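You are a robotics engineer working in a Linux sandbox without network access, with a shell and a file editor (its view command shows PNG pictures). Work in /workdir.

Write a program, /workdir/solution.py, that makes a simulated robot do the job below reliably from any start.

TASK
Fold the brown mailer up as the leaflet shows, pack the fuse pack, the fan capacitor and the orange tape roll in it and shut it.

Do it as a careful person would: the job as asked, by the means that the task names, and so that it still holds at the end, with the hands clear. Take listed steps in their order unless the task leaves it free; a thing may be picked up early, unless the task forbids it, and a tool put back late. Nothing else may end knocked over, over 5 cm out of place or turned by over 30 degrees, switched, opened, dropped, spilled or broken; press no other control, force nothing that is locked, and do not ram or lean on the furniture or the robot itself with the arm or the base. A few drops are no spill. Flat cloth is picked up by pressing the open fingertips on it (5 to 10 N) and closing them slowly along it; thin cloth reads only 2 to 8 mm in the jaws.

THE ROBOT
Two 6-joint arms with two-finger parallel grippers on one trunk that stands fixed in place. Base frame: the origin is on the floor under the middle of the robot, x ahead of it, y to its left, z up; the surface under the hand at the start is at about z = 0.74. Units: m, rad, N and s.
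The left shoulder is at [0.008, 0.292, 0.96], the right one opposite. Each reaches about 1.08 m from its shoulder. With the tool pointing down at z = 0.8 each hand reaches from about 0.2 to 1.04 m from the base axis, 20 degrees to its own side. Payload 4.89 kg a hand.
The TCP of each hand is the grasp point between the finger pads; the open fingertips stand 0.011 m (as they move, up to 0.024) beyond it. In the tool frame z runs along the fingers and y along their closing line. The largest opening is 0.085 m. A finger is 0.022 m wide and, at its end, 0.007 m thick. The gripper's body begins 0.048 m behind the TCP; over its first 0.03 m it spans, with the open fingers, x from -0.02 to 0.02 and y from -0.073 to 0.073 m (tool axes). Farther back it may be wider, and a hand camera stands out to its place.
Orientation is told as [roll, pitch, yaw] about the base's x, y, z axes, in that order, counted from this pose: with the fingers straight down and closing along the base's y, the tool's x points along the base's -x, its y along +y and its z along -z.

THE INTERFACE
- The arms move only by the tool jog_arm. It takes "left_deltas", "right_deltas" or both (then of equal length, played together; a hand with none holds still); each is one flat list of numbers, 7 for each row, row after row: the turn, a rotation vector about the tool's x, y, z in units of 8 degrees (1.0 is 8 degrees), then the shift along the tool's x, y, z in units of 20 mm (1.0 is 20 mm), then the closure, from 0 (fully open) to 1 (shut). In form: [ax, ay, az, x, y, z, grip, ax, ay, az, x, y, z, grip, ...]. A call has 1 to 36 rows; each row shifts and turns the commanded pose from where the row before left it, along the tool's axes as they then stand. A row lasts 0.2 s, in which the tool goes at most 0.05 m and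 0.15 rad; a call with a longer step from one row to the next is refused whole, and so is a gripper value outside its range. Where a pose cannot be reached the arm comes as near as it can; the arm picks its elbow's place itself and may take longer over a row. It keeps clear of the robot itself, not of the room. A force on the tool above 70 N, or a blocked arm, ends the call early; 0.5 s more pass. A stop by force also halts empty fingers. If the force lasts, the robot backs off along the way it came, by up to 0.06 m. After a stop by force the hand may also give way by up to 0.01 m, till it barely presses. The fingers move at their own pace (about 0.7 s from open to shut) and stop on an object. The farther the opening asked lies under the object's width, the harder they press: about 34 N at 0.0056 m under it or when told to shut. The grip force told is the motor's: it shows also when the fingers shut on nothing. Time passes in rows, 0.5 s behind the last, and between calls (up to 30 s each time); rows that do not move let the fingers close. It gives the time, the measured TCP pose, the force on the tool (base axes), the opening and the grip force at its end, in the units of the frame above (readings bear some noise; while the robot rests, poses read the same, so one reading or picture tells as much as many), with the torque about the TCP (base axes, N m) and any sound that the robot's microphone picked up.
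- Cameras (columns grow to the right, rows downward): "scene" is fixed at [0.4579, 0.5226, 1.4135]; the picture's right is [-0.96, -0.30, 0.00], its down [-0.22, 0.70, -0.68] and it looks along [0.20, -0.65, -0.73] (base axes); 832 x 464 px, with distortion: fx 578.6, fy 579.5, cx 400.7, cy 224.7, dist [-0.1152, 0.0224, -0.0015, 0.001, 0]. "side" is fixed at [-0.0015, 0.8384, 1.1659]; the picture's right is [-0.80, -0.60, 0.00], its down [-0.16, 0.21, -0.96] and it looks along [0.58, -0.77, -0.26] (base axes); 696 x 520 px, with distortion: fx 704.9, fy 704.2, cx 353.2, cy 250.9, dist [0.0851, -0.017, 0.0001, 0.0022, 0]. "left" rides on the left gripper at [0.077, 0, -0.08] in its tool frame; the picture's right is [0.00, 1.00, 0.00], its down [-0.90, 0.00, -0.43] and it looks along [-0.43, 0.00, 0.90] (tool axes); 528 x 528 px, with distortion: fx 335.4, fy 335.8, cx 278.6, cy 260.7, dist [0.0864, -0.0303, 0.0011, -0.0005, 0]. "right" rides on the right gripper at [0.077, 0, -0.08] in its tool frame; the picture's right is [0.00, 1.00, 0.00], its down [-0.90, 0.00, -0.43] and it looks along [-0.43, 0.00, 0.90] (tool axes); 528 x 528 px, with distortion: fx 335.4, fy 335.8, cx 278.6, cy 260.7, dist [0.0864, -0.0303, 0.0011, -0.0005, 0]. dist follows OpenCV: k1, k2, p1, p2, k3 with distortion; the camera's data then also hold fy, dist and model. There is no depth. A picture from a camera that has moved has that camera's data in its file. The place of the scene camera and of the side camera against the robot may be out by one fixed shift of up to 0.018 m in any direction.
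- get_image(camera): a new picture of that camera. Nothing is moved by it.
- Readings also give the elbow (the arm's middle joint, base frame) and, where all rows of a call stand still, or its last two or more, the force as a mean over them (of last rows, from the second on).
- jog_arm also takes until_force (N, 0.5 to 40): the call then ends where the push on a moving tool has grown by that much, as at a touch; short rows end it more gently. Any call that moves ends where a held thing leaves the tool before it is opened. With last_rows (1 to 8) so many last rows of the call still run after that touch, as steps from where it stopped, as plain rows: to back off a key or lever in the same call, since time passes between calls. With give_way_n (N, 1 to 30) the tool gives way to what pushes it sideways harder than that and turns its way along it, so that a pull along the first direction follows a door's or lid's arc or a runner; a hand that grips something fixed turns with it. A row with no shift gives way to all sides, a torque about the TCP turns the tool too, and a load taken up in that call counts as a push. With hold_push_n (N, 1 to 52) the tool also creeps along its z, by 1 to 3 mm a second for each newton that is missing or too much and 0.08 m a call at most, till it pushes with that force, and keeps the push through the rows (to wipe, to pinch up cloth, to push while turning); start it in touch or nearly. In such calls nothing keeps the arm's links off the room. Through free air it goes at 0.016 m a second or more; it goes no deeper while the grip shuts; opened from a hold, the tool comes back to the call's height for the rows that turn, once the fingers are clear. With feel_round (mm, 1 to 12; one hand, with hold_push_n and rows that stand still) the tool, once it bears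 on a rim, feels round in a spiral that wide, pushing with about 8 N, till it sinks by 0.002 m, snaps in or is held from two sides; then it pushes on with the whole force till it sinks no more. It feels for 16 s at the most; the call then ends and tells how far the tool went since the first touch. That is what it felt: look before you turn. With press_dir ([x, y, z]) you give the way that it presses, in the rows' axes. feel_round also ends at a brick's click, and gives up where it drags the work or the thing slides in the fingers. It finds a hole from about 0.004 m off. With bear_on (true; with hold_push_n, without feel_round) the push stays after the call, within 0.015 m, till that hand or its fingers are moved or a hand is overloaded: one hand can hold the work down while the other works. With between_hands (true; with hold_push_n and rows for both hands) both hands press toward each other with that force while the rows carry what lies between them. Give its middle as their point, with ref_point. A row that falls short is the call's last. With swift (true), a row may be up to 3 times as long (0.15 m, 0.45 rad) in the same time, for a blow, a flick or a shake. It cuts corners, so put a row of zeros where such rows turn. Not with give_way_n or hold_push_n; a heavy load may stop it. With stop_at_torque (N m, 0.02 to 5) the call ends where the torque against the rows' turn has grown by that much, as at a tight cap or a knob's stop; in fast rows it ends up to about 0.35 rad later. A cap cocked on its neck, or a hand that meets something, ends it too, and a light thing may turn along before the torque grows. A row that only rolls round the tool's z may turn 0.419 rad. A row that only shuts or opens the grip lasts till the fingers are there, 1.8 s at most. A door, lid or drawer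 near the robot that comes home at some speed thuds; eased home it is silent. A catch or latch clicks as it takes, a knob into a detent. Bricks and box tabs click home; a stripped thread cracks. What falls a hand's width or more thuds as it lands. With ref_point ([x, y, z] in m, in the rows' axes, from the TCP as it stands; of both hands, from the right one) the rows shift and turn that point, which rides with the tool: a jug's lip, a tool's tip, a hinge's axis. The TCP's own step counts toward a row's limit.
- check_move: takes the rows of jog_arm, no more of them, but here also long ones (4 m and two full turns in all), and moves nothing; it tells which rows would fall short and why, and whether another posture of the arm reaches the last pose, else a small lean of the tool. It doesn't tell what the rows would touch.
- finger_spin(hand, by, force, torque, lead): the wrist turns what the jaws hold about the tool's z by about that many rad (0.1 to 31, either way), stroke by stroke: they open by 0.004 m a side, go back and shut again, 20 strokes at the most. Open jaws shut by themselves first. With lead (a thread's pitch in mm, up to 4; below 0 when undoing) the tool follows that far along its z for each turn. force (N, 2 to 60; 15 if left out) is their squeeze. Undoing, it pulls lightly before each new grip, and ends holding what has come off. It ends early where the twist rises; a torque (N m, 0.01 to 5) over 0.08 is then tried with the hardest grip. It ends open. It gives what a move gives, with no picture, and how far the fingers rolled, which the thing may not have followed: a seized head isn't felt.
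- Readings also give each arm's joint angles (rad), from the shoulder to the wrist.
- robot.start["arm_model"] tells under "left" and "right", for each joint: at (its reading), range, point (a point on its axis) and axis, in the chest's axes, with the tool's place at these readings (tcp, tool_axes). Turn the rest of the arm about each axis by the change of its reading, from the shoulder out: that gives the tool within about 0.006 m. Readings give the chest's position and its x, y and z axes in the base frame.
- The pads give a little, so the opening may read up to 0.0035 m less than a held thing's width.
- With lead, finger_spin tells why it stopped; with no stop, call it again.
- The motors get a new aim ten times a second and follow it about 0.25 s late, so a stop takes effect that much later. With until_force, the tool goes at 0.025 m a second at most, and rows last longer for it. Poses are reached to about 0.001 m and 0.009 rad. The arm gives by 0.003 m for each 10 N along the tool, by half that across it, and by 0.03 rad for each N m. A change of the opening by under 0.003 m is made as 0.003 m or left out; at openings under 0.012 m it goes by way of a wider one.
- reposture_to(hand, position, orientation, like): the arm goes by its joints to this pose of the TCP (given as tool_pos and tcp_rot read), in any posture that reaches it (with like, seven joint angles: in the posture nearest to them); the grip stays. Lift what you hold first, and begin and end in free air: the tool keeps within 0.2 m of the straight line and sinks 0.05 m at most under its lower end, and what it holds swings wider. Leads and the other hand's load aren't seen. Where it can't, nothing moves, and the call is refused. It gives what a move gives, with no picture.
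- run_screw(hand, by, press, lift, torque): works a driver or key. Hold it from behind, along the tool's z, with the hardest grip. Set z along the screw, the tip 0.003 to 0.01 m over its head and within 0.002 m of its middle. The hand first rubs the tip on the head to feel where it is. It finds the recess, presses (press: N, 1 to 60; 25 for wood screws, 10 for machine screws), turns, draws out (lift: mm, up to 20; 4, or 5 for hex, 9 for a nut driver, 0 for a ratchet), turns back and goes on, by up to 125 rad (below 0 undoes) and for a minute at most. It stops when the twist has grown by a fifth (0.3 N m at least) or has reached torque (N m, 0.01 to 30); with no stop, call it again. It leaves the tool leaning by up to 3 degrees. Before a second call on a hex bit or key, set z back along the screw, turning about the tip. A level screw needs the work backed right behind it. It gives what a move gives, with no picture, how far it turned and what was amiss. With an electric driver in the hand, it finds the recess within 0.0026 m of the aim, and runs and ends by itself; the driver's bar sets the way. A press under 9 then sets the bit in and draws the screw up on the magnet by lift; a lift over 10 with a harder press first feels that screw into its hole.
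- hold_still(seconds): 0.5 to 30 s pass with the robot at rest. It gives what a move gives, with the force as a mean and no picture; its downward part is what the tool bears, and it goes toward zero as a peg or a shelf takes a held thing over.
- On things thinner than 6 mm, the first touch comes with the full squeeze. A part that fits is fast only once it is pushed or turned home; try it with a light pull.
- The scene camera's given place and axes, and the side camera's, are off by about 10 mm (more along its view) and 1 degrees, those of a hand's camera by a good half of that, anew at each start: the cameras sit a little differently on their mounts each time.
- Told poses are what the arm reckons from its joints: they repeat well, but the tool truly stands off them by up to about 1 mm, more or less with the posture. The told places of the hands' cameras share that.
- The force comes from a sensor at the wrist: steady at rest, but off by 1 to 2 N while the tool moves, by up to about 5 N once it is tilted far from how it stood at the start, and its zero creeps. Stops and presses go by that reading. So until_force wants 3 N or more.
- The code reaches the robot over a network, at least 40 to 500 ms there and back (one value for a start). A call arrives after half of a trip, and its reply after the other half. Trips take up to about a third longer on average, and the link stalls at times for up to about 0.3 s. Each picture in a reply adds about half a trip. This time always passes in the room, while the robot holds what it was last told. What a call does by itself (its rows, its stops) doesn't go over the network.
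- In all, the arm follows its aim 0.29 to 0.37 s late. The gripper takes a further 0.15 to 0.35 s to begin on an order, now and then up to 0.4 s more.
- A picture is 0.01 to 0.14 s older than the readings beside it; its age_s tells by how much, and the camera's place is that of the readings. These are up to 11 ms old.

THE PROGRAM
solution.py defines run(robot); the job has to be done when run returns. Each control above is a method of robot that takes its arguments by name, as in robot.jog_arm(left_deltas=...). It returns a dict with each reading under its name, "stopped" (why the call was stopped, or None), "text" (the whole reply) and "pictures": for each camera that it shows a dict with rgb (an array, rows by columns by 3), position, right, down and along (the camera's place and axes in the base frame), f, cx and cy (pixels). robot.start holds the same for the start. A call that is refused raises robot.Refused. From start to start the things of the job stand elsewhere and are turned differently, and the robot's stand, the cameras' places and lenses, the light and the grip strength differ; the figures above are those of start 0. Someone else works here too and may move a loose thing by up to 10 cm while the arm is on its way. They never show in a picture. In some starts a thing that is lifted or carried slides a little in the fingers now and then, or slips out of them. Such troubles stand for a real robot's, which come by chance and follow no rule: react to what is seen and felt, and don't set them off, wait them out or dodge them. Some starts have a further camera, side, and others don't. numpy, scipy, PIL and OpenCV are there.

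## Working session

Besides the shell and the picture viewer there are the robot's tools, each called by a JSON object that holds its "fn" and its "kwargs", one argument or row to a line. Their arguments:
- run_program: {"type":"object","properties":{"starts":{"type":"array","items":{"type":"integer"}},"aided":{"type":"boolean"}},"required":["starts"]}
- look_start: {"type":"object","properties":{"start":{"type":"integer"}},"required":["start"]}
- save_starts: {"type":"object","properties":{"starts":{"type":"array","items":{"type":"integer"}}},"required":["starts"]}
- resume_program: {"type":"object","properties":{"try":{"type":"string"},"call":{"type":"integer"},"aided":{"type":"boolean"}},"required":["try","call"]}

Start 0 reads:
time_s: 0.0
left_tool_pos: [0.5554, 0.0766, 1.0771]
left_tcp_rot: [0.001, 0.0, 0.0]
left_ft_force: [0.0, 0.0, 0.0]
left_torque: [0.0, 0.0, 0.0]
left_width: 0.0853
left_grasp_force: 0.0
left_joint angles: [0.382, 0.237, 0.0, 1.471, 1.707, 1.573, 0.382]
left_elbow: [0.1501, 0.3759, 1.3732]
right_tool_pos: [0.5376, -0.5267, 1.0386]
right_tcp_rot: [0.0, 0.0, 0.0]
right_ft_force: [0.0, 0.0, 0.0]
right_torque: [0.0, 0.0, 0.0]
right_width: 0.0853
right_grasp_force: 0.2
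right_joint angles: [-0.497, -0.017, 0.0, 1.857, 1.84, 1.571, -0.497]
right_elbow: [0.0571, -0.4099, 1.385]
chest position: [0.0, -0.0, 0.9601]
chest axes: [[1.0, 0.0004, 0.0], [-0.0004, 1.0, 0.0], [0.0, 0.0, 1.0]]
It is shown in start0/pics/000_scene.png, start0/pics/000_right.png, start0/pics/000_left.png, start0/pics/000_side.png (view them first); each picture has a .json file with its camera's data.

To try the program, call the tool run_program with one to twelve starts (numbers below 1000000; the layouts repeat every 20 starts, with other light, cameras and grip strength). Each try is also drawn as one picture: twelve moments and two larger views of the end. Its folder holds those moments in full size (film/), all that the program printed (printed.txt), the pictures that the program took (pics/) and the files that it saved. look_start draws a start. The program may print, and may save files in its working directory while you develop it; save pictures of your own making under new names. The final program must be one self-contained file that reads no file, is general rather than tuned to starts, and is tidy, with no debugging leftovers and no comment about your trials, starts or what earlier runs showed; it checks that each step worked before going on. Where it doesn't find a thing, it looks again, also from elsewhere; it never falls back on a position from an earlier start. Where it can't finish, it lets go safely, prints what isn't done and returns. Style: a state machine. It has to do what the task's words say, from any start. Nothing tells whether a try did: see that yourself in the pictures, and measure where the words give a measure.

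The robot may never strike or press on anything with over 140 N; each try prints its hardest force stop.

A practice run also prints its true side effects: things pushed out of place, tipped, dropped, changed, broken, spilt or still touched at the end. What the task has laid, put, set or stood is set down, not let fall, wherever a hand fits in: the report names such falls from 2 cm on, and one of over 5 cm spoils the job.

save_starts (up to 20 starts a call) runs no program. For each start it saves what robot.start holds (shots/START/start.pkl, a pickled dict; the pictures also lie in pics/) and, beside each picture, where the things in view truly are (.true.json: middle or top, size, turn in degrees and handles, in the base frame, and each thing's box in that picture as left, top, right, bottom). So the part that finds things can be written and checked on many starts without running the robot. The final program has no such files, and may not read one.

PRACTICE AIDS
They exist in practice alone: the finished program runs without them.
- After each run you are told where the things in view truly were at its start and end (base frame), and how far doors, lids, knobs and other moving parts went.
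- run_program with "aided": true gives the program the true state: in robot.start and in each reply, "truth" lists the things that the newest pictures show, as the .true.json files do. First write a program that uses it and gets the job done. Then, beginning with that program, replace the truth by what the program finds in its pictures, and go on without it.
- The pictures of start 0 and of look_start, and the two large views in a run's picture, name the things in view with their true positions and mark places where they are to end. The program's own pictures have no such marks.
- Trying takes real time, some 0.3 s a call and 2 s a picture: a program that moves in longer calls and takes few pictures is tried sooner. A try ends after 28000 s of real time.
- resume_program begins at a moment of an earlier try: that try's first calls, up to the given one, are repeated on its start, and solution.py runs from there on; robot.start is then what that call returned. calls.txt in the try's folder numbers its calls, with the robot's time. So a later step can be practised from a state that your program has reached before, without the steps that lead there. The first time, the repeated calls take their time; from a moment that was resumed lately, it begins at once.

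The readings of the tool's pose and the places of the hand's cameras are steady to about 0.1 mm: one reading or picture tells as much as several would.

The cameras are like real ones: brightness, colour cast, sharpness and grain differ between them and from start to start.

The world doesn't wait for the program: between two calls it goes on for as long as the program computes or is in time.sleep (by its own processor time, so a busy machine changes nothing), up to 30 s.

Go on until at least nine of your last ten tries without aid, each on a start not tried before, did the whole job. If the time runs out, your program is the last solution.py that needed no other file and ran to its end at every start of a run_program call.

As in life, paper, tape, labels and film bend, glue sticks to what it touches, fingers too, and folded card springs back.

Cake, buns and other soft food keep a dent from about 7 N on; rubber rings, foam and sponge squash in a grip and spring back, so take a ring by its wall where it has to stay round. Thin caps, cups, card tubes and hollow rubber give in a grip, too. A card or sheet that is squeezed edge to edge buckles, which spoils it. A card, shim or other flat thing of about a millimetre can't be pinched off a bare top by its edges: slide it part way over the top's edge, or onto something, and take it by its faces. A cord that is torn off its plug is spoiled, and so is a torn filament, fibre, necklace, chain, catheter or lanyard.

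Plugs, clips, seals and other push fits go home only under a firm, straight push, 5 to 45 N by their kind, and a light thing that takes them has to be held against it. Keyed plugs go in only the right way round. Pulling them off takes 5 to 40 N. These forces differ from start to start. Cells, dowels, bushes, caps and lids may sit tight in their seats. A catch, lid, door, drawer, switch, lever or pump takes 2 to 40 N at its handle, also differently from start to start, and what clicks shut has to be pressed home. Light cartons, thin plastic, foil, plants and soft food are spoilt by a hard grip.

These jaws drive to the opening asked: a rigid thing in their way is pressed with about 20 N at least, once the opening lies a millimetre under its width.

```bash
cd /workdir; ls -laR . | head -50; cat start0/pics/*.json
```

```text
.:
total 16
drwxr-xr-x  4 agent agent 4096 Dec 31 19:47 .
drwxr-xr-x 22 root  root  4096 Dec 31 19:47 ..
drwxr-xr-x  2 agent agent 4096 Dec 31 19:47 pics
drwxr-xr-x  3 agent agent 4096 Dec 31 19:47 start0

./pics:
total 8
drwxr-xr-x 2 agent agent 4096 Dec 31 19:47 .
drwxr-xr-x 4 agent agent 4096 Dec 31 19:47 ..

./start0:
total 12
drwxr-xr-x 3 agent agent 4096 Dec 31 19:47 .
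drwxr-xr-x 4 agent agent 4096 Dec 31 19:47 ..
drwxr-xr-x 2 agent agent 4096 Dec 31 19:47 pics

./start0/pics:
total 1864
drwxr-xr-x 2 agent agent   4096 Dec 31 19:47 .
drwxr-xr-x 3 agent agent   4096 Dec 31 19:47 ..
-rw-r--r-- 1 agent agent    274 Jan  1  1970 000_left.json
-rw-r--r-- 1 agent agent 412996 Jan  1  1970 000_left.png
-rw-r--r-- 1 agent agent    277 Jan  1  1970 000_right.json
-rw-r--r-- 1 agent agent 366315 Jan  1  1970 000_right.png
-rw-r--r-- 1 agent agent    277 Jan  1  1970 000_scene.json
-rw-r--r-- 1 agent agent 632109 Jan  1  1970 000_scene.png
-rw-r--r-- 1 agent agent    276 Jan  1  1970 000_side.json
-rw-r--r-- 1 agent agent 463990 Jan  1  1970 000_side.png
{"position": [0.4779, 0.0764, 1.1568], "right": [-0.0012, 1.0, 0.0001], "down": [0.9027, 0.0011, 0.4302], "along": [0.4302, 0.0006, -0.9027], "f": 335.4, "cx": 278.6, "cy": 260.7, "fy": 335.8, "dist": [0.0864, -0.0303, 0.0011, -0.0005, 0], "model": "radial", "age_s": 0.042}{"position": [0.4607, -0.5268, 1.1187], "right": [-0.0013, 1.0, -0.0008], "down": [0.9023, 0.0015, 0.4312], "along": [0.4312, -0.0002, -0.9023], "f": 335.4, "cx": 278.6, "cy": 260.7, "fy": 335.8, "dist": [0.0864, -0.0303, 0.0011, -0.0005, 0], "model": "radial", "age_s": 0.023}{"position": [0.4579, 0.5226, 1.4135], "right": [-0.9551, -0.2962, 0.0], "down": [-0.2159, 0.6962, -0.6846], "along": [0.2028, -0.6539, -0.7289], "f": 578.6, "cx": 400.7, "cy": 224.7, "fy": 579.5, "dist": [-0.1152, 0.0224, -0.0015, 0.001, 0], "model": "radial", "age_s": 0.094}{"position": [-0.0015, 0.8384, 1.1659], "right": [-0.7985, -0.602, 0.0], "down": [-0.1585, 0.2102, -0.9647], "along": [0.5808, -0.7703, -0.2632], "f": 704.9, "cx": 353.2, "cy": 250.9, "fy": 704.2, "dist": [0.0851, -0.017, 0.0001, 0.0022, 0], "model": "radial", "age_s": 0.079}
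```

View /workdir/start0/pics/000_scene.png

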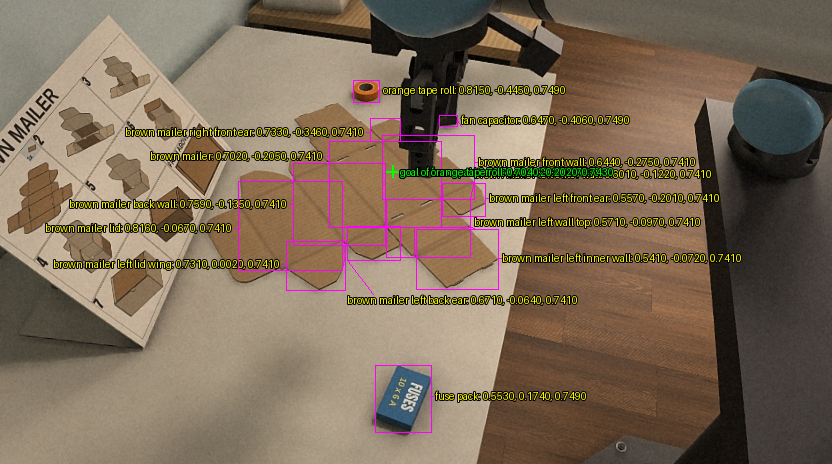

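View /workdir/start0/pics/000_right.png

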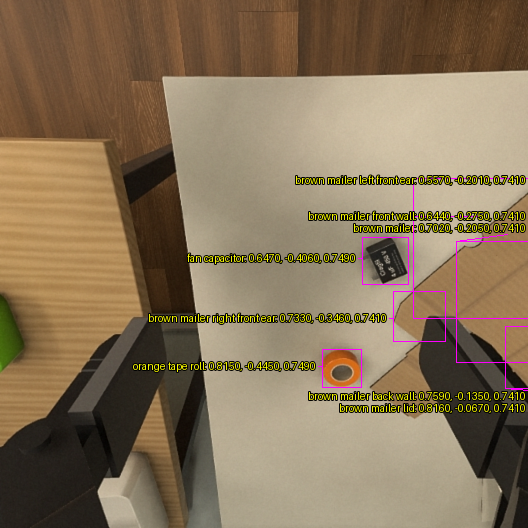

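View /workdir/start0/pics/000_left.png

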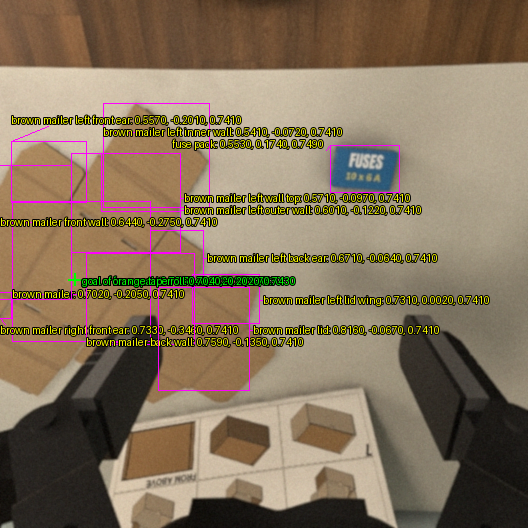

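View /workdir/start0/pics/000_side.png

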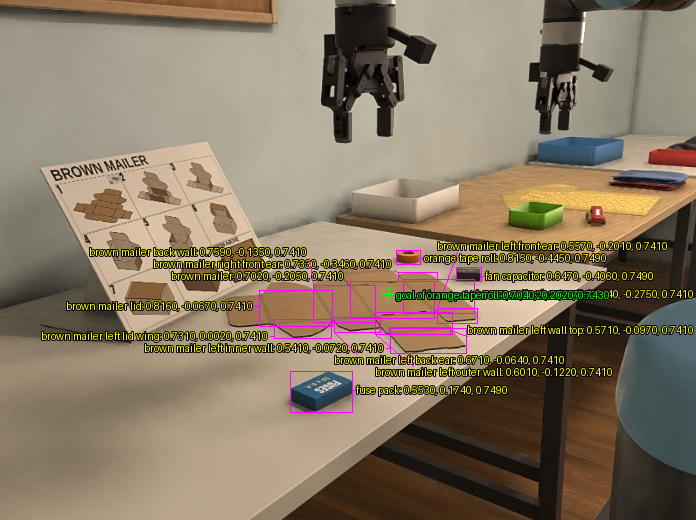

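{"fn": "save_starts", "kwargs": {
  "starts": [0,1,2,3,4,5,6,7,8,9,10,11,12,13,14,15,16,17,18,19]
}}

```text
shots/0: start.pkl, pics/000_scene.true.json, pics/000_right.true.json, pics/000_left.true.json, pics/000_side.true.json
shots/1: start.pkl, pics/000_scene.true.json, pics/000_right.true.json, pics/000_left.true.json, pics/000_side.true.json
shots/2: start.pkl, pics/000_scene.true.json, pics/000_right.true.json, pics/000_left.true.json, pics/000_side.true.json
shots/3: start.pkl, pics/000_scene.true.json, pics/000_right.true.json, pics/000_left.true.json, pics/000_side.true.json
shots/4: start.pkl, pics/000_scene.true.json, pics/000_right.true.json, pics/000_left.true.json, pics/000_side.true.json
shots/5: start.pkl, pics/000_scene.true.json, pics/000_right.true.json, pics/000_left.true.json, pics/000_side.true.json
shots/6: start.pkl, pics/000_scene.true.json, pics/000_right.true.json, pics/000_left.true.json, pics/000_side.true.json
shots/7: start.pkl, pics/000_scene.true.json, pics/000_right.true.json, pics/000_left.true.json, pics/000_side.true.json
shots/8: start.pkl, pics/000_scene.true.json, pics/000_right.true.json, pics/000_left.true.json, pics/000_side.true.json
shots/9: start.pkl, pics/000_scene.true.json, pics/000_right.true.json, pics/000_left.true.json, pics/000_side.true.json
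shots/10: start.pkl, pics/000_scene.true.json, pics/000_right.true.json, pics/000_left.true.json, pics/000_side.true.json
shots/11: start.pkl, pics/000_scene.true.json, pics/000_right.true.json, pics/000_left.true.json, pics/000_side.true.json
shots/12: start.pkl, pics/000_scene.true.json, pics/000_right.true.json, pics/000_left.true.json, pics/000_side.true.json
shots/13: start.pkl, pics/000_scene.true.json, pics/000_right.true.json, pics/000_left.true.json, pics/000_side.true.json
shots/14: start.pkl, pics/000_scene.true.json, pics/000_right.true.json, pics/000_left.true.json, pics/000_side.true.json
shots/15: start.pkl, pics/000_scene.true.json, pics/000_right.true.json, pics/000_left.true.json, pics/000_side.true.json
shots/16: start.pkl, pics/000_scene.true.json, pics/000_right.true.json, pics/000_left.true.json, pics/000_side.true.json
shots/17: start.pkl, pics/000_scene.true.json, pics/000_right.true.json, pics/000_left.true.json, pics/000_side.true.json
shots/18: start.pkl, pics/000_scene.true.json, pics/000_right.true.json, pics/000_left.true.json, pics/000_side.true.json
shots/19: start.pkl, pics/000_scene.true.json, pics/000_right.true.json, pics/000_left.true.json, pics/000_side.true.json
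```

```bash
cd /workdir; nproc; free -g; python3 -c "import cv2, scipy, numpy, sys; print(cv2.__version__, scipy.__version__, numpy.__version__, sys.version)"; pip list 2>/dev/null
```

```text
2
               total        used        free      shared  buff/cache   available
Mem:               3           0           3           0           0           3
Swap:              0           0           0
4.12.0 1.16.1 2.3.5 3.13.15 (main, Aug  5 2026, 12:25:43) [GCC 15.3.0]
```

```bash
cd /workdir; ls shots/0 shots/0/pics; cat shots/0/pics/000_scene.true.json; python3 -c "
import pickle
s=pickle.load(open('shots/0/start.pkl','rb'))
for k,v in s.items():
    if k=='pictures':
        for c,p in v.items(): print(c,{a:(b if a!='rgb' else b.shape) for a,b in p.items()})
    else: print(k,':',v)
"
```

```text
shots/0:
pics
start.pkl

shots/0/pics:
000_left.json
000_left.png
000_left.true.json
000_right.json
000_right.png
000_right.true.json
000_scene.json
000_scene.png
000_scene.true.json
000_side.json
000_side.png
000_side.true.json
{"time_s": 0.0, "things": [{"name": "brown mailer", "centre": [0.702, -0.205, 0.741], "size": [0.186, 0.108, 0.003], "yaw": -40.0, "tilt": 0, "foot_top_z": [0.74, 0.743], "box": [329, 141, 441, 227]}, {"name": "fuse pack", "centre": [0.553, 0.174, 0.749], "size": [0.07, 0.045, 0.018], "yaw": 85.0, "tilt": 0, "foot_top_z": [0.74, 0.758], "box": [375, 365, 431, 432]}, {"name": "brown mailer inside", "top": [0.704, -0.202, 0.743], "size": [0.142, 0.081], "yaw": -40.0}, {"name": "fan capacitor", "centre": [0.647, -0.406, 0.749], "size": [0.047, 0.04, 0.018], "yaw": -152.0, "tilt": 0, "foot_top_z": [0.74, 0.758], "box": [439, 115, 457, 126]}, {"name": "orange tape roll", "centre": [0.815, -0.445, 0.749], "size": [0.052, 0.052, 0.018], "yaw": 2.0, "tilt":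 0, "foot_top_z": [0.74, 0.758], "box": [353, 80, 379, 102]}, {"name": "brown mailer left inner wall", "centre": [0.541, -0.072, 0.741], "handles": [[0.519, -0.054, 0.741]], "moves": "turns", "axis": [0.64, 0.77, 0.0], "pivot": [0.568, -0.095, 0.741], "now": 0.0, "shut_open": [90.0, 0.0], "box": [416, 229, 498, 289]}, {"name": "brown mailer left wall top", "centre": [0.571, -0.097, 0.741], "moves": "turns", "axis": [0.64, 0.77, 0.0], "pivot": [0.573, -0.099, 0.741], "now": 0.0, "shut_open": [90.0, 0.0], "box": [414, 227, 470, 257]}, {"name": "brown mailer left back ear", "centre": [0.671, -0.064, 0.741], "handles": [[0.654, -0.055, 0.741]], "moves": "turns", "axis": [0.64, 0.77, 0.0], "pivot": [0.691, -0.077, 0.741], "now": 0.0, "shut_open": [90.0, 0.0], "box": [347, 226, 400, 260]}, {"name": "brown mailer left lid wing", "centre": [0.731, 0.002, 0.741], "handles": [[0.715, 0.028, 0.741]], "moves": "turns", "axis": [0.64, 0.77, 0.0], "pivot": [0.752, -0.016, 0.741], "now": 0.0, "shut_open": [90.0, 0.0], "box": [286, 241, 345, 290]}, {"name": "brown mailer left outer wall", "centre": [0.601, -0.122, 0.741], "moves": "turns", "axis": [0.64, 0.77, 0.0], "pivot": [0.63, -0.146, 0.741], "now": -0.0, "shut_open": [90.0, 0.0], "box": [386, 199, 470, 257]}, {"name": "brown mailer right front ear", "centre": [0.733, -0.346, 0.741], "handles": [[0.749, -0.355, 0.741]], "moves": "turns", "axis": [-0.64, -0.77, 0.0], "pivot": [0.713, -0.333, 0.741], "now": -0.0, "shut_open": [90.0, 0.0], "box": [370, 118, 400, 141]}, {"name": "brown mailer front wall", "centre": [0.644, -0.275, 0.741], "moves": "turns", "axis": [-0.77, 0.64, 0.0], "pivot": [0.667, -0.247, 0.741], "now": 0.0, "shut_open": [90.0, 0.0], "box": [382, 135, 474, 199]}, {"name": "brown mailer left front ear", "centre": [0.557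, -0.201, 0.741], "handles": [[0.546, -0.187, 0.741]], "moves": "turns", "axis": [0.64, 0.77, 0.0], "pivot": [0.574, -0.218, 0.741], "now": -0.0, "shut_open": [90.0, 0.0], "box": [442, 183, 485, 216]}, {"name": "brown mailer back wall", "centre": [0.759, -0.135, 0.741], "moves": "turns", "axis": [0.77, -0.64, 0.0], "pivot": [0.736, -0.163, 0.741], "now": -0.0, "shut_open": [90.0, 0.0], "box": [293, 163, 385, 245]}, {"name": "brown mailer lid", "centre": [0.816, -0.067, 0.741], "moves": "turns", "axis": [0.77, -0.64, 0.0], "pivot": [0.783, -0.107, 0.741], "now": -0.0, "shut_open": [90.0, 0.0], "box": [238, 181, 342, 270]}]}stopped : None
text : time_s: 0.0
left_tool_pos: [0.5554, 0.0766, 1.0771]
left_tcp_rot: [0.001, 0.0, 0.0]
left_ft_force: [0.0, 0.0, 0.0]
left_torque: [0.0, 0.0, 0.0]
left_width: 0.0853
left_grasp_force: 0.0
left_joint angles: [0.382, 0.237, 0.0, 1.471, 1.707, 1.573, 0.382]
left_elbow: [0.1501, 0.3759, 1.3732]
right_tool_pos: [0.5376, -0.5267, 1.0386]
right_tcp_rot: [0.0, 0.0, 0.0]
right_ft_force: [0.0, 0.0, 0.0]
right_torque: [0.0, 0.0, 0.0]
right_width: 0.0853
right_grasp_force: 0.2
right_joint angles: [-0.497, -0.017, 0.0, 1.857, 1.84, 1.571, -0.497]
right_elbow: [0.0571, -0.4099, 1.385]
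chest position: [0.0, -0.0, 0.9601]
chest axes: [[1.0, 0.0004, 0.0], [-0.0004, 1.0, 0.0], [0.0, 0.0, 1.0]]
time_s : 0.0
left_tool_pos : [0.5554, 0.0766, 1.0771]
left_tcp_rot : [0.001, 0.0, 0.0]
left_ft_force : [0.0, 0.0, 0.0]
left_torque : [0.0, 0.0, 0.0]
left_width : 0.0853
left_grasp_force : 0.0
left_joint angles : [0.382, 0.237, 0.0, 1.471, 1.707, 1.573, 0.382]
left_elbow : [0.1501, 0.3759, 1.3732]
right_tool_pos : [0.5376, -0.5267, 1.0386]
right_tcp_rot : [0.0, 0.0, 0.0]
right_ft_force : [0.0, 0.0, 0.0]
right_torque : [0.0, 0.0, 0.0]
right_width : 0.0853
right_grasp_force : 0.2
right_joint angles : [-0.497, -0.017, 0.0, 1.857, 1.84, 1.571, -0.497]
right_elbow : [0.0571, -0.4099, 1.385]
chest position : [0.0, -0.0, 0.9601]
chest axes : [[1.0, 0.0004, 0.0], [-0.0004, 1.0, 0.0], [0.0, 0.0, 1.0]]
scene {'position': array([0.4579, 0.5226, 1.4135]), 'right': array([-0.9551, -0.2962,  0.    ]), 'down': array([-0.2159,  0.6962, -0.6846]), 'along': array([ 0.2028, -0.6539, -0.7289]), 'f': 578.6, 'cx': 400.7, 'cy': 224.7, 'fy': 579.5, 'dist': array([-0.1152,  0.0224, -0.0015,  0.001 ,  0.    ]), 'model': 'radial', 'age_s': 0.094, 'rgb': (464, 832, 3)}
right {'position': array([ 0.4607, -0.5268,  1.1187]), 'right': array([-1.3e-03,  1.0e+00, -8.0e-04]), 'down': array([0.9023, 0.0015, 0.4312]), 'along': array([ 4.312e-01, -2.000e-04, -9.023e-01]), 'f': 335.4, 'cx': 278.6, 'cy': 260.7, 'fy': 335.8, 'dist': array([ 0.0864, -0.0303,  0.0011, -0.0005,  0.    ]), 'model': 'radial', 'age_s': 0.023, 'rgb': (528, 528, 3)}
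left {'position': array([0.4779, 0.0764, 1.1568]), 'right': array([-1.2e-03,  1.0e+00,  1.0e-04]), 'down': array([0.9027, 0.0011, 0.4302]), 'along': array([ 4.302e-01,  6.000e-04, -9.027e-01]), 'f': 335.4, 'cx': 278.6, 'cy': 260.7, 'fy': 335.8, 'dist': array([ 0.0864, -0.0303,  0.0011, -0.0005,  0.    ]), 'model': 'radial', 'age_s': 0.042, 'rgb': (528, 528, 3)}
side {'position': array([-0.0015,  0.8384,  1.1659]), 'right': array([-0.7985, -0.602 ,  0.    ]), 'down': array([-0.1585,  0.2102, -0.9647]), 'along': array([ 0.5808, -0.7703, -0.2632]), 'f': 704.9, 'cx': 353.2, 'cy': 250.9, 'fy': 704.2, 'dist': array([ 0.0851, -0.017 ,  0.0001,  0.0022,  0.    ]), 'model': 'radial', 'age_s': 0.079, 'rgb': (520, 696, 3)}
arm_model : {'left': {'at': [0.38275, 0.23702, 0.0, 1.47149, 1.70746, 1.57184, 0.38223], 'range': [[-2.96706, 2.96706], [-1.65806, 1.95477], [0.0, 0.0], [0.03491, 2.86234], [-1.15192, 4.76475], [-2.96706, 2.96706], [-3.05433, 3.05433]], 'point': [[0.06, 0.42, 0.0], [0.0085, 0.292, 0.0], [0.0085, 0.292, 0.0], [0.15, 0.3762, 0.4131], [0.5102, 0.2312, 0.3593], [0.4627, 0.1134, 0.3593], [0.5554, 0.0762, 0.2592]], 'axis': [[0.0, 0.0, -1.0], [0.3735, 0.9276, 0.0], [0.0, 0.0, 0.0], [0.3735, 0.9276, 0.0], [-0.3735, -0.9276, 0.0], [0.9276, -0.3735, -0.0011], [0.0006, -0.0015, 1.0]], 'slides': [False, False, False, False, False, False, False], 'tcp': [0.5554, 0.0764, 0.1171], 'tool_axes': [[-1.0, 0.0005, 0.0006], [0.0005, 1.0, 0.0015], [-0.0006, 0.0015, -1.0]]}, 'right': {'at': [-0.49812, -0.01763, 0.0, 1.85755, 1.84028, 1.57062, -0.49794], 'range': [[-2.96706, 2.96706], [-1.65806, 1.95477], [0.0, 0.0], [0.03491, 2.86234], [-1.15192, 4.76475], [-2.96706, 2.96706], [-3.05433, 3.05433]], 'point': [[0.06, -0.42, 0.0], [0.1259, -0.2988, 0.0], [0.1259, -0.2988, 0.0], [0.0567, -0.4103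, 0.4249], [0.3887, -0.5908, 0.3207], [0.4494, -0.4793, 0.3207], [0.5373, -0.5271, 0.2208]], 'axis': [[0.0, 0.0, 1.0], [0.4778, 0.8785, 0.0], [0.0, 0.0, 0.0], [0.4778, 0.8785, 0.0], [-0.4778, -0.8785, 0.0], [-0.8785, 0.4778, -0.0004], [0.0004, -0.0001, -1.0]], 'slides': [False, False, False, False, False, False, False], 'tcp': [0.5373, -0.5271, 0.0787], 'tool_axes': [[-1.0, 0.0003, -0.0004], [0.0003, 1.0, -0.0001], [0.0004, -0.0001, -1.0]]}}
```

```bash
cd /workdir; python3 -c "
import cv2, numpy as np
ims=[cv2.resize(cv2.imread(f'shots/{i}/pics/000_scene.png'),(500,290)) for i in range(20)]
cv2.imwrite('all_scene.png',np.vstack([np.hstack(ims[i*4:i*4+4]) for i in range(5)]))
"
```

```text
(no output)
```

View /workdir/all_scene.png

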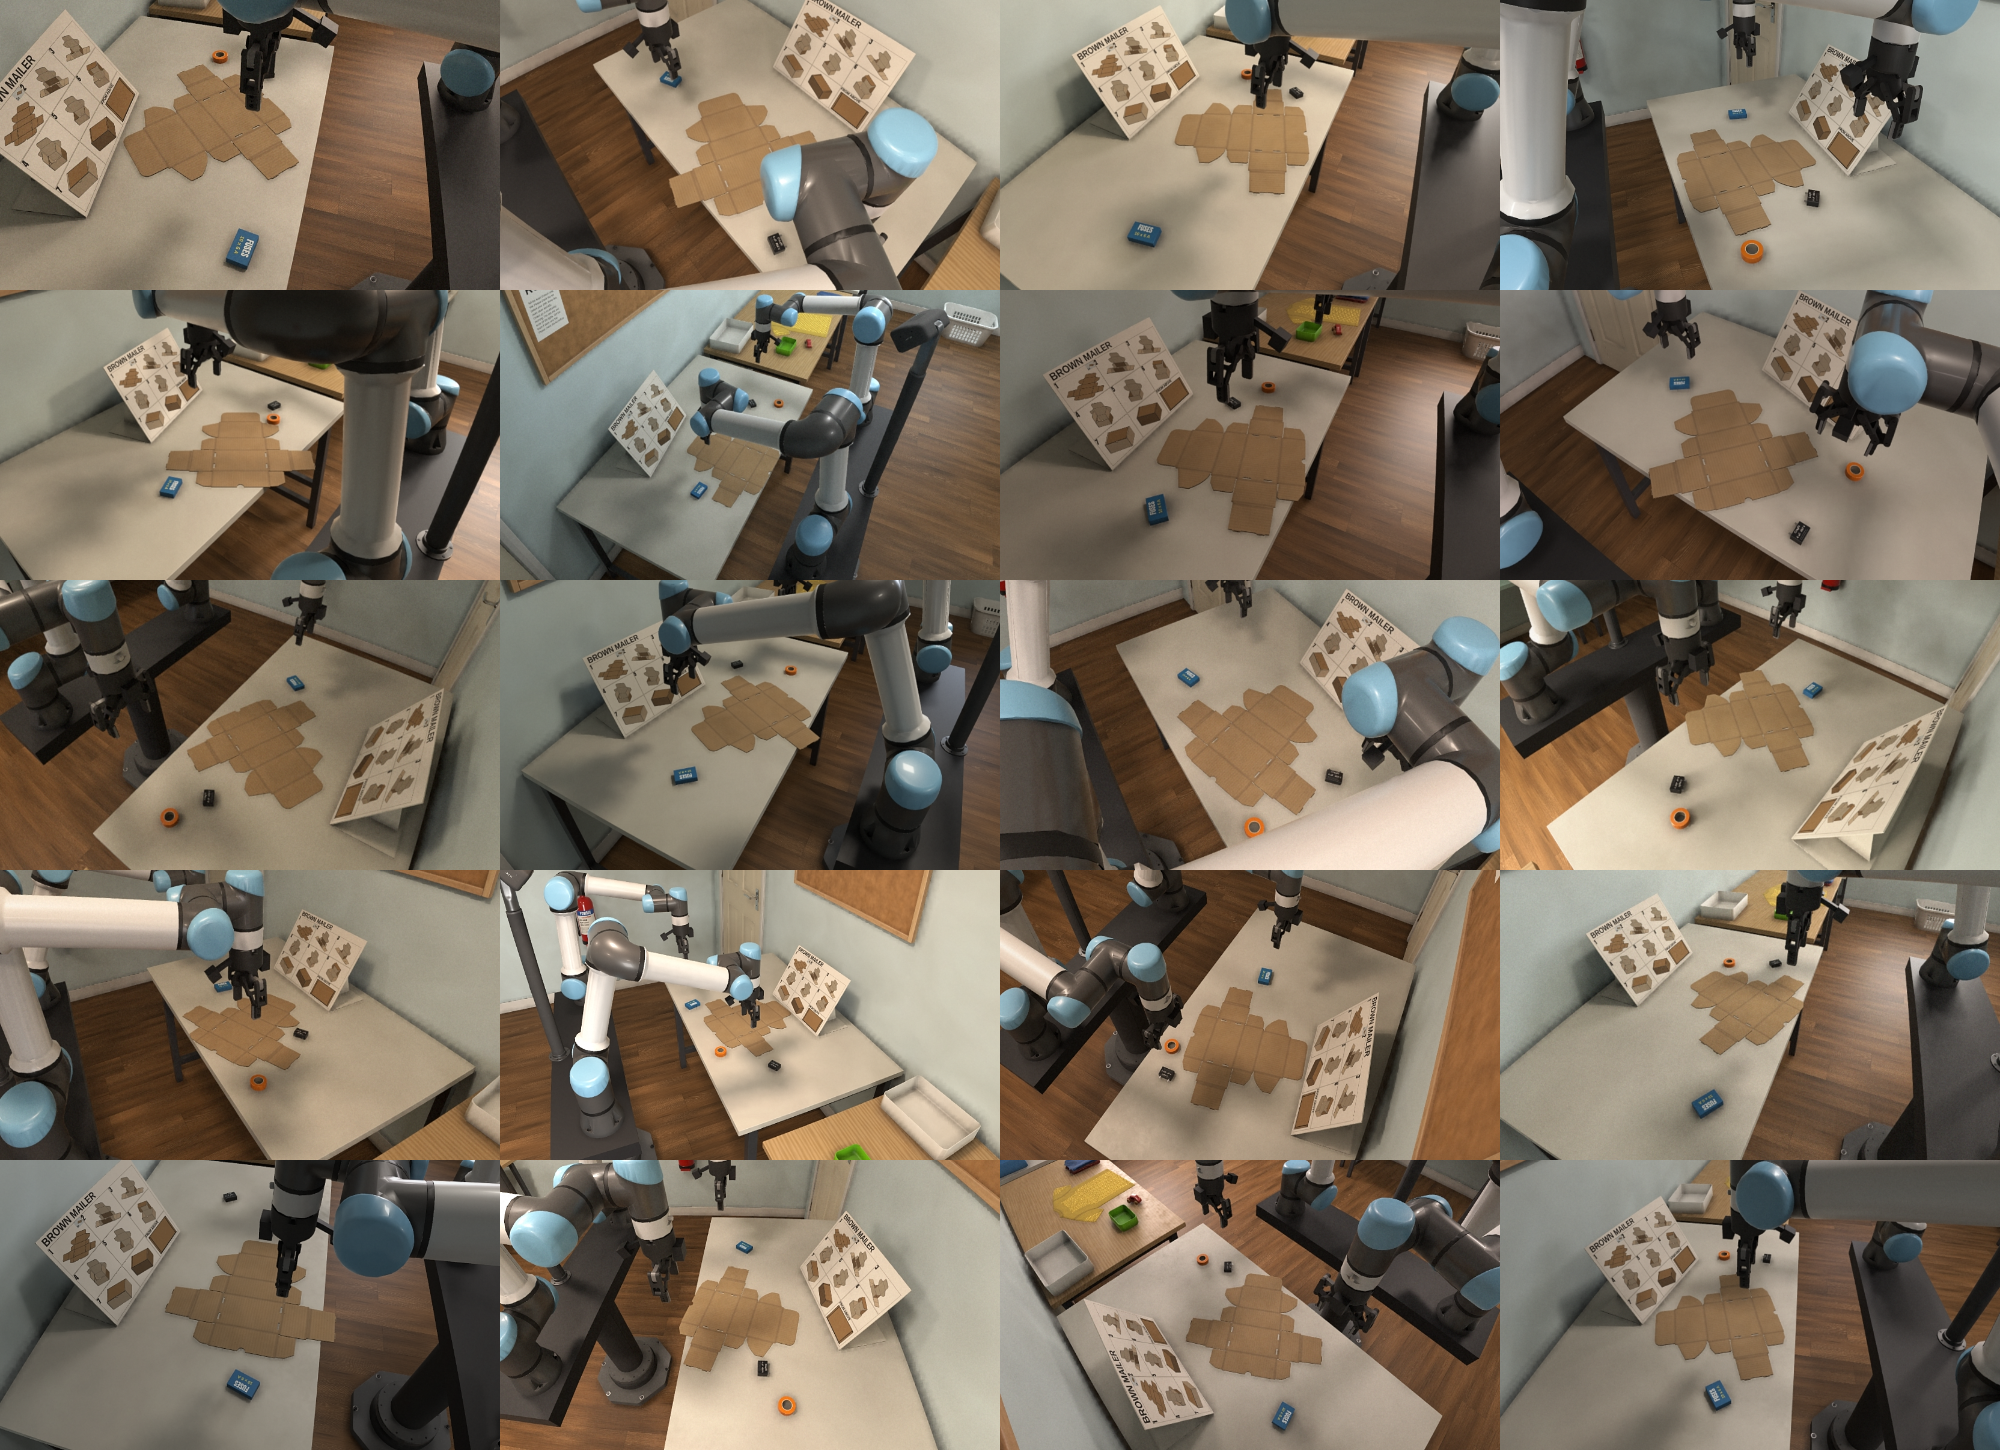

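```bash
cd /workdir; cat > tab.py <<'E'
import json,glob,numpy as np,pickle
for i in range(20):
    th={}
    for f in glob.glob(f'shots/{i}/pics/*.true.json'):
        for t in json.load(open(f))['things']: th[t['name']]=t
    s=pickle.load(open(f'shots/{i}/start.pkl','rb'))
    print(i,list(s['pictures']), s['left_tool_pos'],s['right_tool_pos'], s['chest position'],s['left_tcp_rot'],s['right_tcp_rot'])
    for n in ['brown mailer','brown mailer inside','fuse pack','fan capacitor','orange tape roll']:
        t=th.get(n)
        if t: print('    ',n,t.get('centre',t.get('top')),t['size'],t['yaw'])
    print('    ',[k for k in th if not k.startswith('brown') and k not in ['fuse pack','fan capacitor','orange tape roll']])
E
python3 tab.py
```

```text
0 ['scene', 'right', 'left', 'side'] [0.5554, 0.0766, 1.0771] [0.5376, -0.5267, 1.0386] [0.0, -0.0, 0.9601] [0.001, 0.0, 0.0] [0.0, 0.0, 0.0]
     brown mailer [0.702, -0.205, 0.741] [0.186, 0.108, 0.003] -40.0
     brown mailer inside [0.704, -0.202, 0.743] [0.142, 0.081] -40.0
     fuse pack [0.553, 0.174, 0.749] [0.07, 0.045, 0.018] 85.0
     fan capacitor [0.647, -0.406, 0.749] [0.047, 0.04, 0.018] -152.0
     orange tape roll [0.815, -0.445, 0.749] [0.052, 0.052, 0.018] 2.0
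     []
1 ['scene', 'right', 'left', 'side'] [0.5529, 0.093, 0.9781] [0.5381, -0.5142, 1.0188] [-0.0, 0.0, 0.96] [0.0, 0.0, 0.002] [0.0, 0.002, 0.002]
     brown mailer [0.628, -0.195, 0.741] [0.186, 0.108, 0.003] -19.0
     brown mailer inside [0.629, -0.191, 0.743] [0.142, 0.081] -19.0
     fuse pack [0.643, 0.265, 0.749] [0.07, 0.045, 0.018] 113.0
     fan capacitor [0.528, -0.42, 0.749] [0.047, 0.04, 0.018] -110.0
     orange tape roll [0.855, -0.376, 0.749] [0.052, 0.052, 0.018] 70.0
     []
2 ['scene', 'right', 'left', 'side'] [0.5502, 0.1087, 1.0244] [0.592, -0.355, 1.0777] [-0.0001, 0.0, 0.9601] [-0.002, 0.0, 0.0] [0.0, -0.002, 0.0]
     brown mailer [0.622, -0.077, 0.741] [0.186, 0.108, 0.003] -67.0
     brown mailer inside [0.626, -0.075, 0.743] [0.142, 0.081] -67.0
     fuse pack [0.741, 0.404, 0.749] [0.07, 0.045, 0.018] -167.0
     fan capacitor [0.609, -0.319, 0.749] [0.047, 0.04, 0.018] 147.0
     orange tape roll [0.833, -0.352, 0.749] [0.052, 0.052, 0.018] -52.0
     []
3 ['scene', 'right', 'left', 'side'] [0.6898, 0.2698, 0.9755] [0.6893, -0.3613, 1.0572] [-0.0, -0.0003, 0.9599] [0.0, 0.0, 0.002] [-0.003, 0.0, 0.002]
     brown mailer [0.502, -0.002, 0.741] [0.186, 0.108, 0.003] -92.0
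     brown mailer inside [0.506, -0.002, 0.743] [0.142, 0.081] -92.0
     fuse pack [0.675, 0.303, 0.749] [0.07, 0.045, 0.018] -14.0
     fan capacitor [0.686, -0.216, 0.749] [0.047, 0.04, 0.018] 53.0
     orange tape roll [0.462, -0.308, 0.749] [0.052, 0.052, 0.018] -75.0
     ['mailer leaflet']
4 ['scene', 'right', 'left', 'side'] [0.5499, 0.1085, 1.0806] [0.6048, -0.3871, 0.9938] [0.0, 0.0, 0.96] [0.0, 0.0, 0.0] [-0.002, -0.002, 0.002]
     brown mailer [0.534, -0.019, 0.741] [0.186, 0.108, 0.003] -142.0
     brown mailer inside [0.536, -0.023, 0.743] [0.142, 0.081] -142.0
     fuse pack [0.615, 0.219, 0.749] [0.07, 0.045, 0.018] 114.0
     fan capacitor [0.631, -0.372, 0.749] [0.047, 0.04, 0.018] 77.0
     orange tape roll [0.58, -0.285, 0.749] [0.052, 0.052, 0.018] 131.0
     []
5 ['scene', 'right', 'left', 'side'] [0.5679, 0.1884, 1.0111] [0.5862, -0.3465, 1.0442] [-0.0001, -0.0002, 0.9601] [0.0, 0.0, 0.002] [0.0, 0.0, 0.0]
     brown mailer [0.474, 0.061, 0.741] [0.186, 0.108, 0.003] -92.0
     brown mailer inside [0.478, 0.061, 0.743] [0.142, 0.081] -92.0
     fuse pack [0.596, 0.295, 0.749] [0.07, 0.045, 0.018] 84.0
     fan capacitor [0.618, -0.315, 0.749] [0.047, 0.04, 0.018] -41.0
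     orange tape roll [0.483, -0.381, 0.749] [0.052, 0.052, 0.018] 74.0
     []
6 ['scene', 'right', 'left', 'side'] [0.6228, 0.1494, 1.0627] [0.5996, -0.3601, 1.0373] [-0.0002, -0.0001, 0.9601] [0.0, 0.0, 0.0] [-0.003, -0.002, 0.002]
     brown mailer [0.635, -0.009, 0.741] [0.186, 0.108, 0.003] -72.0
     brown mailer inside [0.638, -0.008, 0.743] [0.142, 0.081] -72.0
     fuse pack [0.781, 0.279, 0.749] [0.07, 0.045, 0.018] -42.0
     fan capacitor [0.832, -0.189, 0.749] [0.047, 0.04, 0.018] -21.0
     orange tape roll [0.762, -0.342, 0.749] [0.052, 0.052, 0.018] 136.0
     []
7 ['scene', 'right', 'left', 'side'] [0.6396, 0.3093, 0.9865] [0.5261, -0.192, 1.062] [0.0002, 0.0001, 0.9599] [0.0, 0.0, 0.0] [0.0, 0.002, 0.0]
     brown mailer [0.567, 0.072, 0.741] [0.186, 0.108, 0.003] -41.0
     brown mailer inside [0.57, 0.075, 0.743] [0.142, 0.081] -41.0
     fuse pack [0.734, 0.418, 0.749] [0.07, 0.045, 0.018] 128.0
     fan capacitor [0.477, -0.177, 0.749] [0.047, 0.04, 0.018] -2.0
     orange tape roll [0.724, -0.236, 0.749] [0.052, 0.052, 0.018] 60.0
     []
8 ['scene', 'right', 'left', 'side'] [0.7041, 0.2513, 0.9948] [0.5868, -0.4022, 1.0823] [-0.0, -0.0, 0.96] [0.0, 0.002, 0.0] [0.0, 0.0, 0.0]
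     brown mailer [0.681, -0.017, 0.741] [0.186, 0.108, 0.003] -115.0
     brown mailer inside [0.685, -0.019, 0.743] [0.142, 0.081] -115.0
     fuse pack [0.682, 0.294, 0.749] [0.07, 0.045, 0.018] 149.0
     fan capacitor [0.704, -0.316, 0.749] [0.047, 0.04, 0.018] 123.0
     orange tape roll [0.654, -0.429, 0.749] [0.052, 0.052, 0.018] 76.0
     []
9 ['scene', 'right', 'left', 'side'] [0.7263, 0.3399, 0.995] [0.6306, -0.2452, 1.0211] [-0.0001, -0.0, 0.96] [0.0, 0.0, 0.0] [0.0, 0.0, 0.0]
     brown mailer [0.584, 0.033, 0.741] [0.186, 0.108, 0.003] -26.0
     brown mailer inside [0.585, 0.037, 0.743] [0.142, 0.081] -26.0
     fuse pack [0.667, 0.463, 0.749] [0.07, 0.045, 0.018] 42.0
     fan capacitor [0.827, -0.185, 0.749] [0.047, 0.04, 0.018] -125.0
     orange tape roll [0.588, -0.248, 0.749] [0.052, 0.052, 0.018] 116.0
     ['mailer leaflet']
10 ['scene', 'right', 'left', 'side'] [0.7071, 0.2941, 0.9864] [0.6353, -0.3633, 1.063] [0.0001, 0.0001, 0.9599] [0.0, 0.0, 0.002] [-0.004, -0.002, 0.0]
     brown mailer [0.53, -0.026, 0.741] [0.186, 0.108, 0.003] -74.0
     brown mailer inside [0.534, -0.025, 0.743] [0.142, 0.081] -74.0
     fuse pack [0.523, 0.324, 0.749] [0.07, 0.045, 0.018] -74.0
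     fan capacitor [0.713, -0.245, 0.749] [0.047, 0.04, 0.018] -49.0
     orange tape roll [0.433, -0.244, 0.749] [0.052, 0.052, 0.018] -12.0
     []
11 ['scene', 'right', 'left', 'side'] [0.6085, 0.258, 1.0042] [0.6357, -0.1707, 1.0374] [0.0001, -0.0001, 0.9599] [0.0, 0.0, 0.0] [0.002, 0.0, 0.0]
     brown mailer [0.649, 0.153, 0.741] [0.186, 0.108, 0.003] 146.0
     brown mailer inside [0.647, 0.15, 0.743] [0.142, 0.081] 146.0
     fuse pack [0.709, 0.355, 0.749] [0.07, 0.045, 0.018] 87.0
     fan capacitor [0.631, -0.259, 0.749] [0.047, 0.04, 0.018] -57.0
     orange tape roll [0.712, -0.323, 0.749] [0.052, 0.052, 0.018] 170.0
     []
12 ['scene', 'right', 'left', 'side'] [0.7217, 0.2598, 0.9757] [0.5786, -0.4042, 1.0797] [0.0001, -0.0001, 0.9599] [0.0, -0.001, 0.0] [0.0, 0.0, 0.0]
     brown mailer [0.706, -0.09, 0.741] [0.186, 0.108, 0.003] -67.0
     brown mailer inside [0.71, -0.088, 0.743] [0.142, 0.081] -67.0
     fuse pack [0.8, 0.231, 0.749] [0.07, 0.045, 0.018] -6.0
     fan capacitor [0.904, -0.214, 0.749] [0.047, 0.04, 0.018] 121.0
     orange tape roll [0.65, -0.346, 0.749] [0.052, 0.052, 0.018] -28.0
     []
13 ['scene', 'right', 'left', 'side'] [0.5333, 0.1714, 1.0613] [0.6673, -0.2955, 0.9746] [-0.0, -0.0, 0.9599] [0.0, 0.0, 0.001] [0.0, 0.0, 0.002]
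     brown mailer [0.73, -0.014, 0.741] [0.186, 0.108, 0.003] -81.0
     brown mailer inside [0.734, -0.014, 0.743] [0.142, 0.081] -81.0
     fuse pack [0.577, 0.23, 0.749] [0.07, 0.045, 0.018] -163.0
     fan capacitor [0.765, -0.354, 0.749] [0.047, 0.04, 0.018] 119.0
     orange tape roll [0.586, -0.181, 0.749] [0.052, 0.052, 0.018] 90.0
     []
14 ['scene', 'right', 'left', 'side'] [0.6834, 0.2394, 1.0143] [0.5615, -0.2662, 1.0353] [-0.0001, 0.0002, 0.96] [0.0, 0.0, 0.0] [0.0, 0.0, 0.0]
     brown mailer [0.622, -0.07, 0.741] [0.186, 0.108, 0.003] -76.0
     brown mailer inside [0.626, -0.07, 0.743] [0.142, 0.081] -76.0
     fuse pack [0.621, 0.267, 0.749] [0.07, 0.045, 0.018] -77.0
     fan capacitor [0.509, -0.28, 0.749] [0.047, 0.04, 0.018] -173.0
     orange tape roll [0.465, -0.181, 0.749] [0.052, 0.052, 0.018] 147.0
     []
15 ['scene', 'right', 'left', 'side'] [0.5444, 0.1329, 1.0803] [0.6417, -0.2573, 0.9895] [-0.0001, 0.0001, 0.9602] [0.0, 0.0, 0.0] [0.0, 0.0, 0.0]
     brown mailer [0.693, -0.034, 0.741] [0.186, 0.108, 0.003] -108.0
     brown mailer inside [0.697, -0.035, 0.743] [0.142, 0.081] -108.0
     fuse pack [0.681, 0.38, 0.749] [0.07, 0.045, 0.018] 59.0
     fan capacitor [0.719, -0.337, 0.749] [0.047, 0.04, 0.018] 44.0
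     orange tape roll [0.914, -0.268, 0.749] [0.052, 0.052, 0.018] 26.0
     []
16 ['scene', 'right', 'left', 'side'] [0.6212, 0.2232, 1.0561] [0.6461, -0.3605, 1.0238] [-0.0001, 0.0002, 0.9599] [0.0, 0.0, 0.0] [-0.004, -0.002, 0.002]
     brown mailer [0.709, 0.093, 0.741] [0.186, 0.108, 0.003] -180.0
     brown mailer inside [0.709, 0.089, 0.743] [0.142, 0.081] -180.0
     fuse pack [0.682, 0.312, 0.749] [0.07, 0.045, 0.018] -17.0
     fan capacitor [0.896, -0.429, 0.749] [0.047, 0.04, 0.018] -145.0
     orange tape roll [0.64, -0.308, 0.749] [0.052, 0.052, 0.018] -117.0
     []
17 ['scene', 'right', 'left', 'side'] [0.614, 0.1548, 1.0481] [0.53, -0.2889, 1.0724] [-0.0001, 0.0002, 0.9599] [-0.002, 0.0, -0.002] [0.002, 0.004, -0.002]
     brown mailer [0.615, -0.096, 0.741] [0.186, 0.108, 0.003] -104.0
     brown mailer inside [0.619, -0.097, 0.743] [0.142, 0.081] -104.0
     fuse pack [0.694, 0.281, 0.749] [0.07, 0.045, 0.018] 144.0
     fan capacitor [0.779, -0.33, 0.749] [0.047, 0.04, 0.018] -91.0
     orange tape roll [0.846, -0.447, 0.749] [0.052, 0.052, 0.018] -113.0
     []
18 ['scene', 'right', 'left', 'side'] [0.5949, 0.1329, 1.0658] [0.571, -0.3537, 1.0587] [0.0001, -0.0001, 0.96] [0.0, -0.002, 0.0] [0.0, 0.0, 0.002]
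     brown mailer [0.659, -0.071, 0.741] [0.186, 0.108, 0.003] 126.0
     brown mailer inside [0.655, -0.073, 0.743] [0.142, 0.081] 126.0
     fuse pack [0.773, 0.174, 0.749] [0.07, 0.045, 0.018] 15.0
     fan capacitor [0.502, -0.383, 0.749] [0.047, 0.04, 0.018] 47.0
     orange tape roll [0.558, -0.495, 0.749] [0.052, 0.052, 0.018] 76.0
     []
19 ['scene', 'right', 'left', 'side'] [0.5459, 0.1238, 1.0558] [0.5203, -0.3045, 1.0698] [-0.0, 0.0, 0.9598] [0.0, 0.0, -0.002] [0.0, 0.0, 0.002]
     brown mailer [0.59, -0.047, 0.741] [0.186, 0.108, 0.003] -69.0
     brown mailer inside [0.594, -0.045, 0.743] [0.142, 0.081] -69.0
     fuse pack [0.602, 0.261, 0.749] [0.07, 0.045, 0.018] -51.0
     fan capacitor [0.543, -0.411, 0.749] [0.047, 0.04, 0.018] -92.0
     orange tape roll [0.731, -0.399, 0.749] [0.052, 0.052, 0.018] -160.0
     []
```

```bash
cd /workdir; python3 -c "
import cv2, numpy as np
a=cv2.imread('shots/2/pics/000_scene.png');print(a.shape)
a=cv2.imread('shots/6/pics/000_scene.png');print(a.shape)
a=cv2.imread('shots/1/pics/000_scene.png');print(a.shape)
h,w=a.shape[:2]
cv2.imwrite('v.png',cv2.resize(a[:int(h*.5),int(w*.5):int(w*.85)],None,fx=4,fy=4,interpolation=cv2.INTER_CUBIC))
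"
```

```text
(464, 832, 3)
(464, 832, 3)
(464, 832, 3)
```

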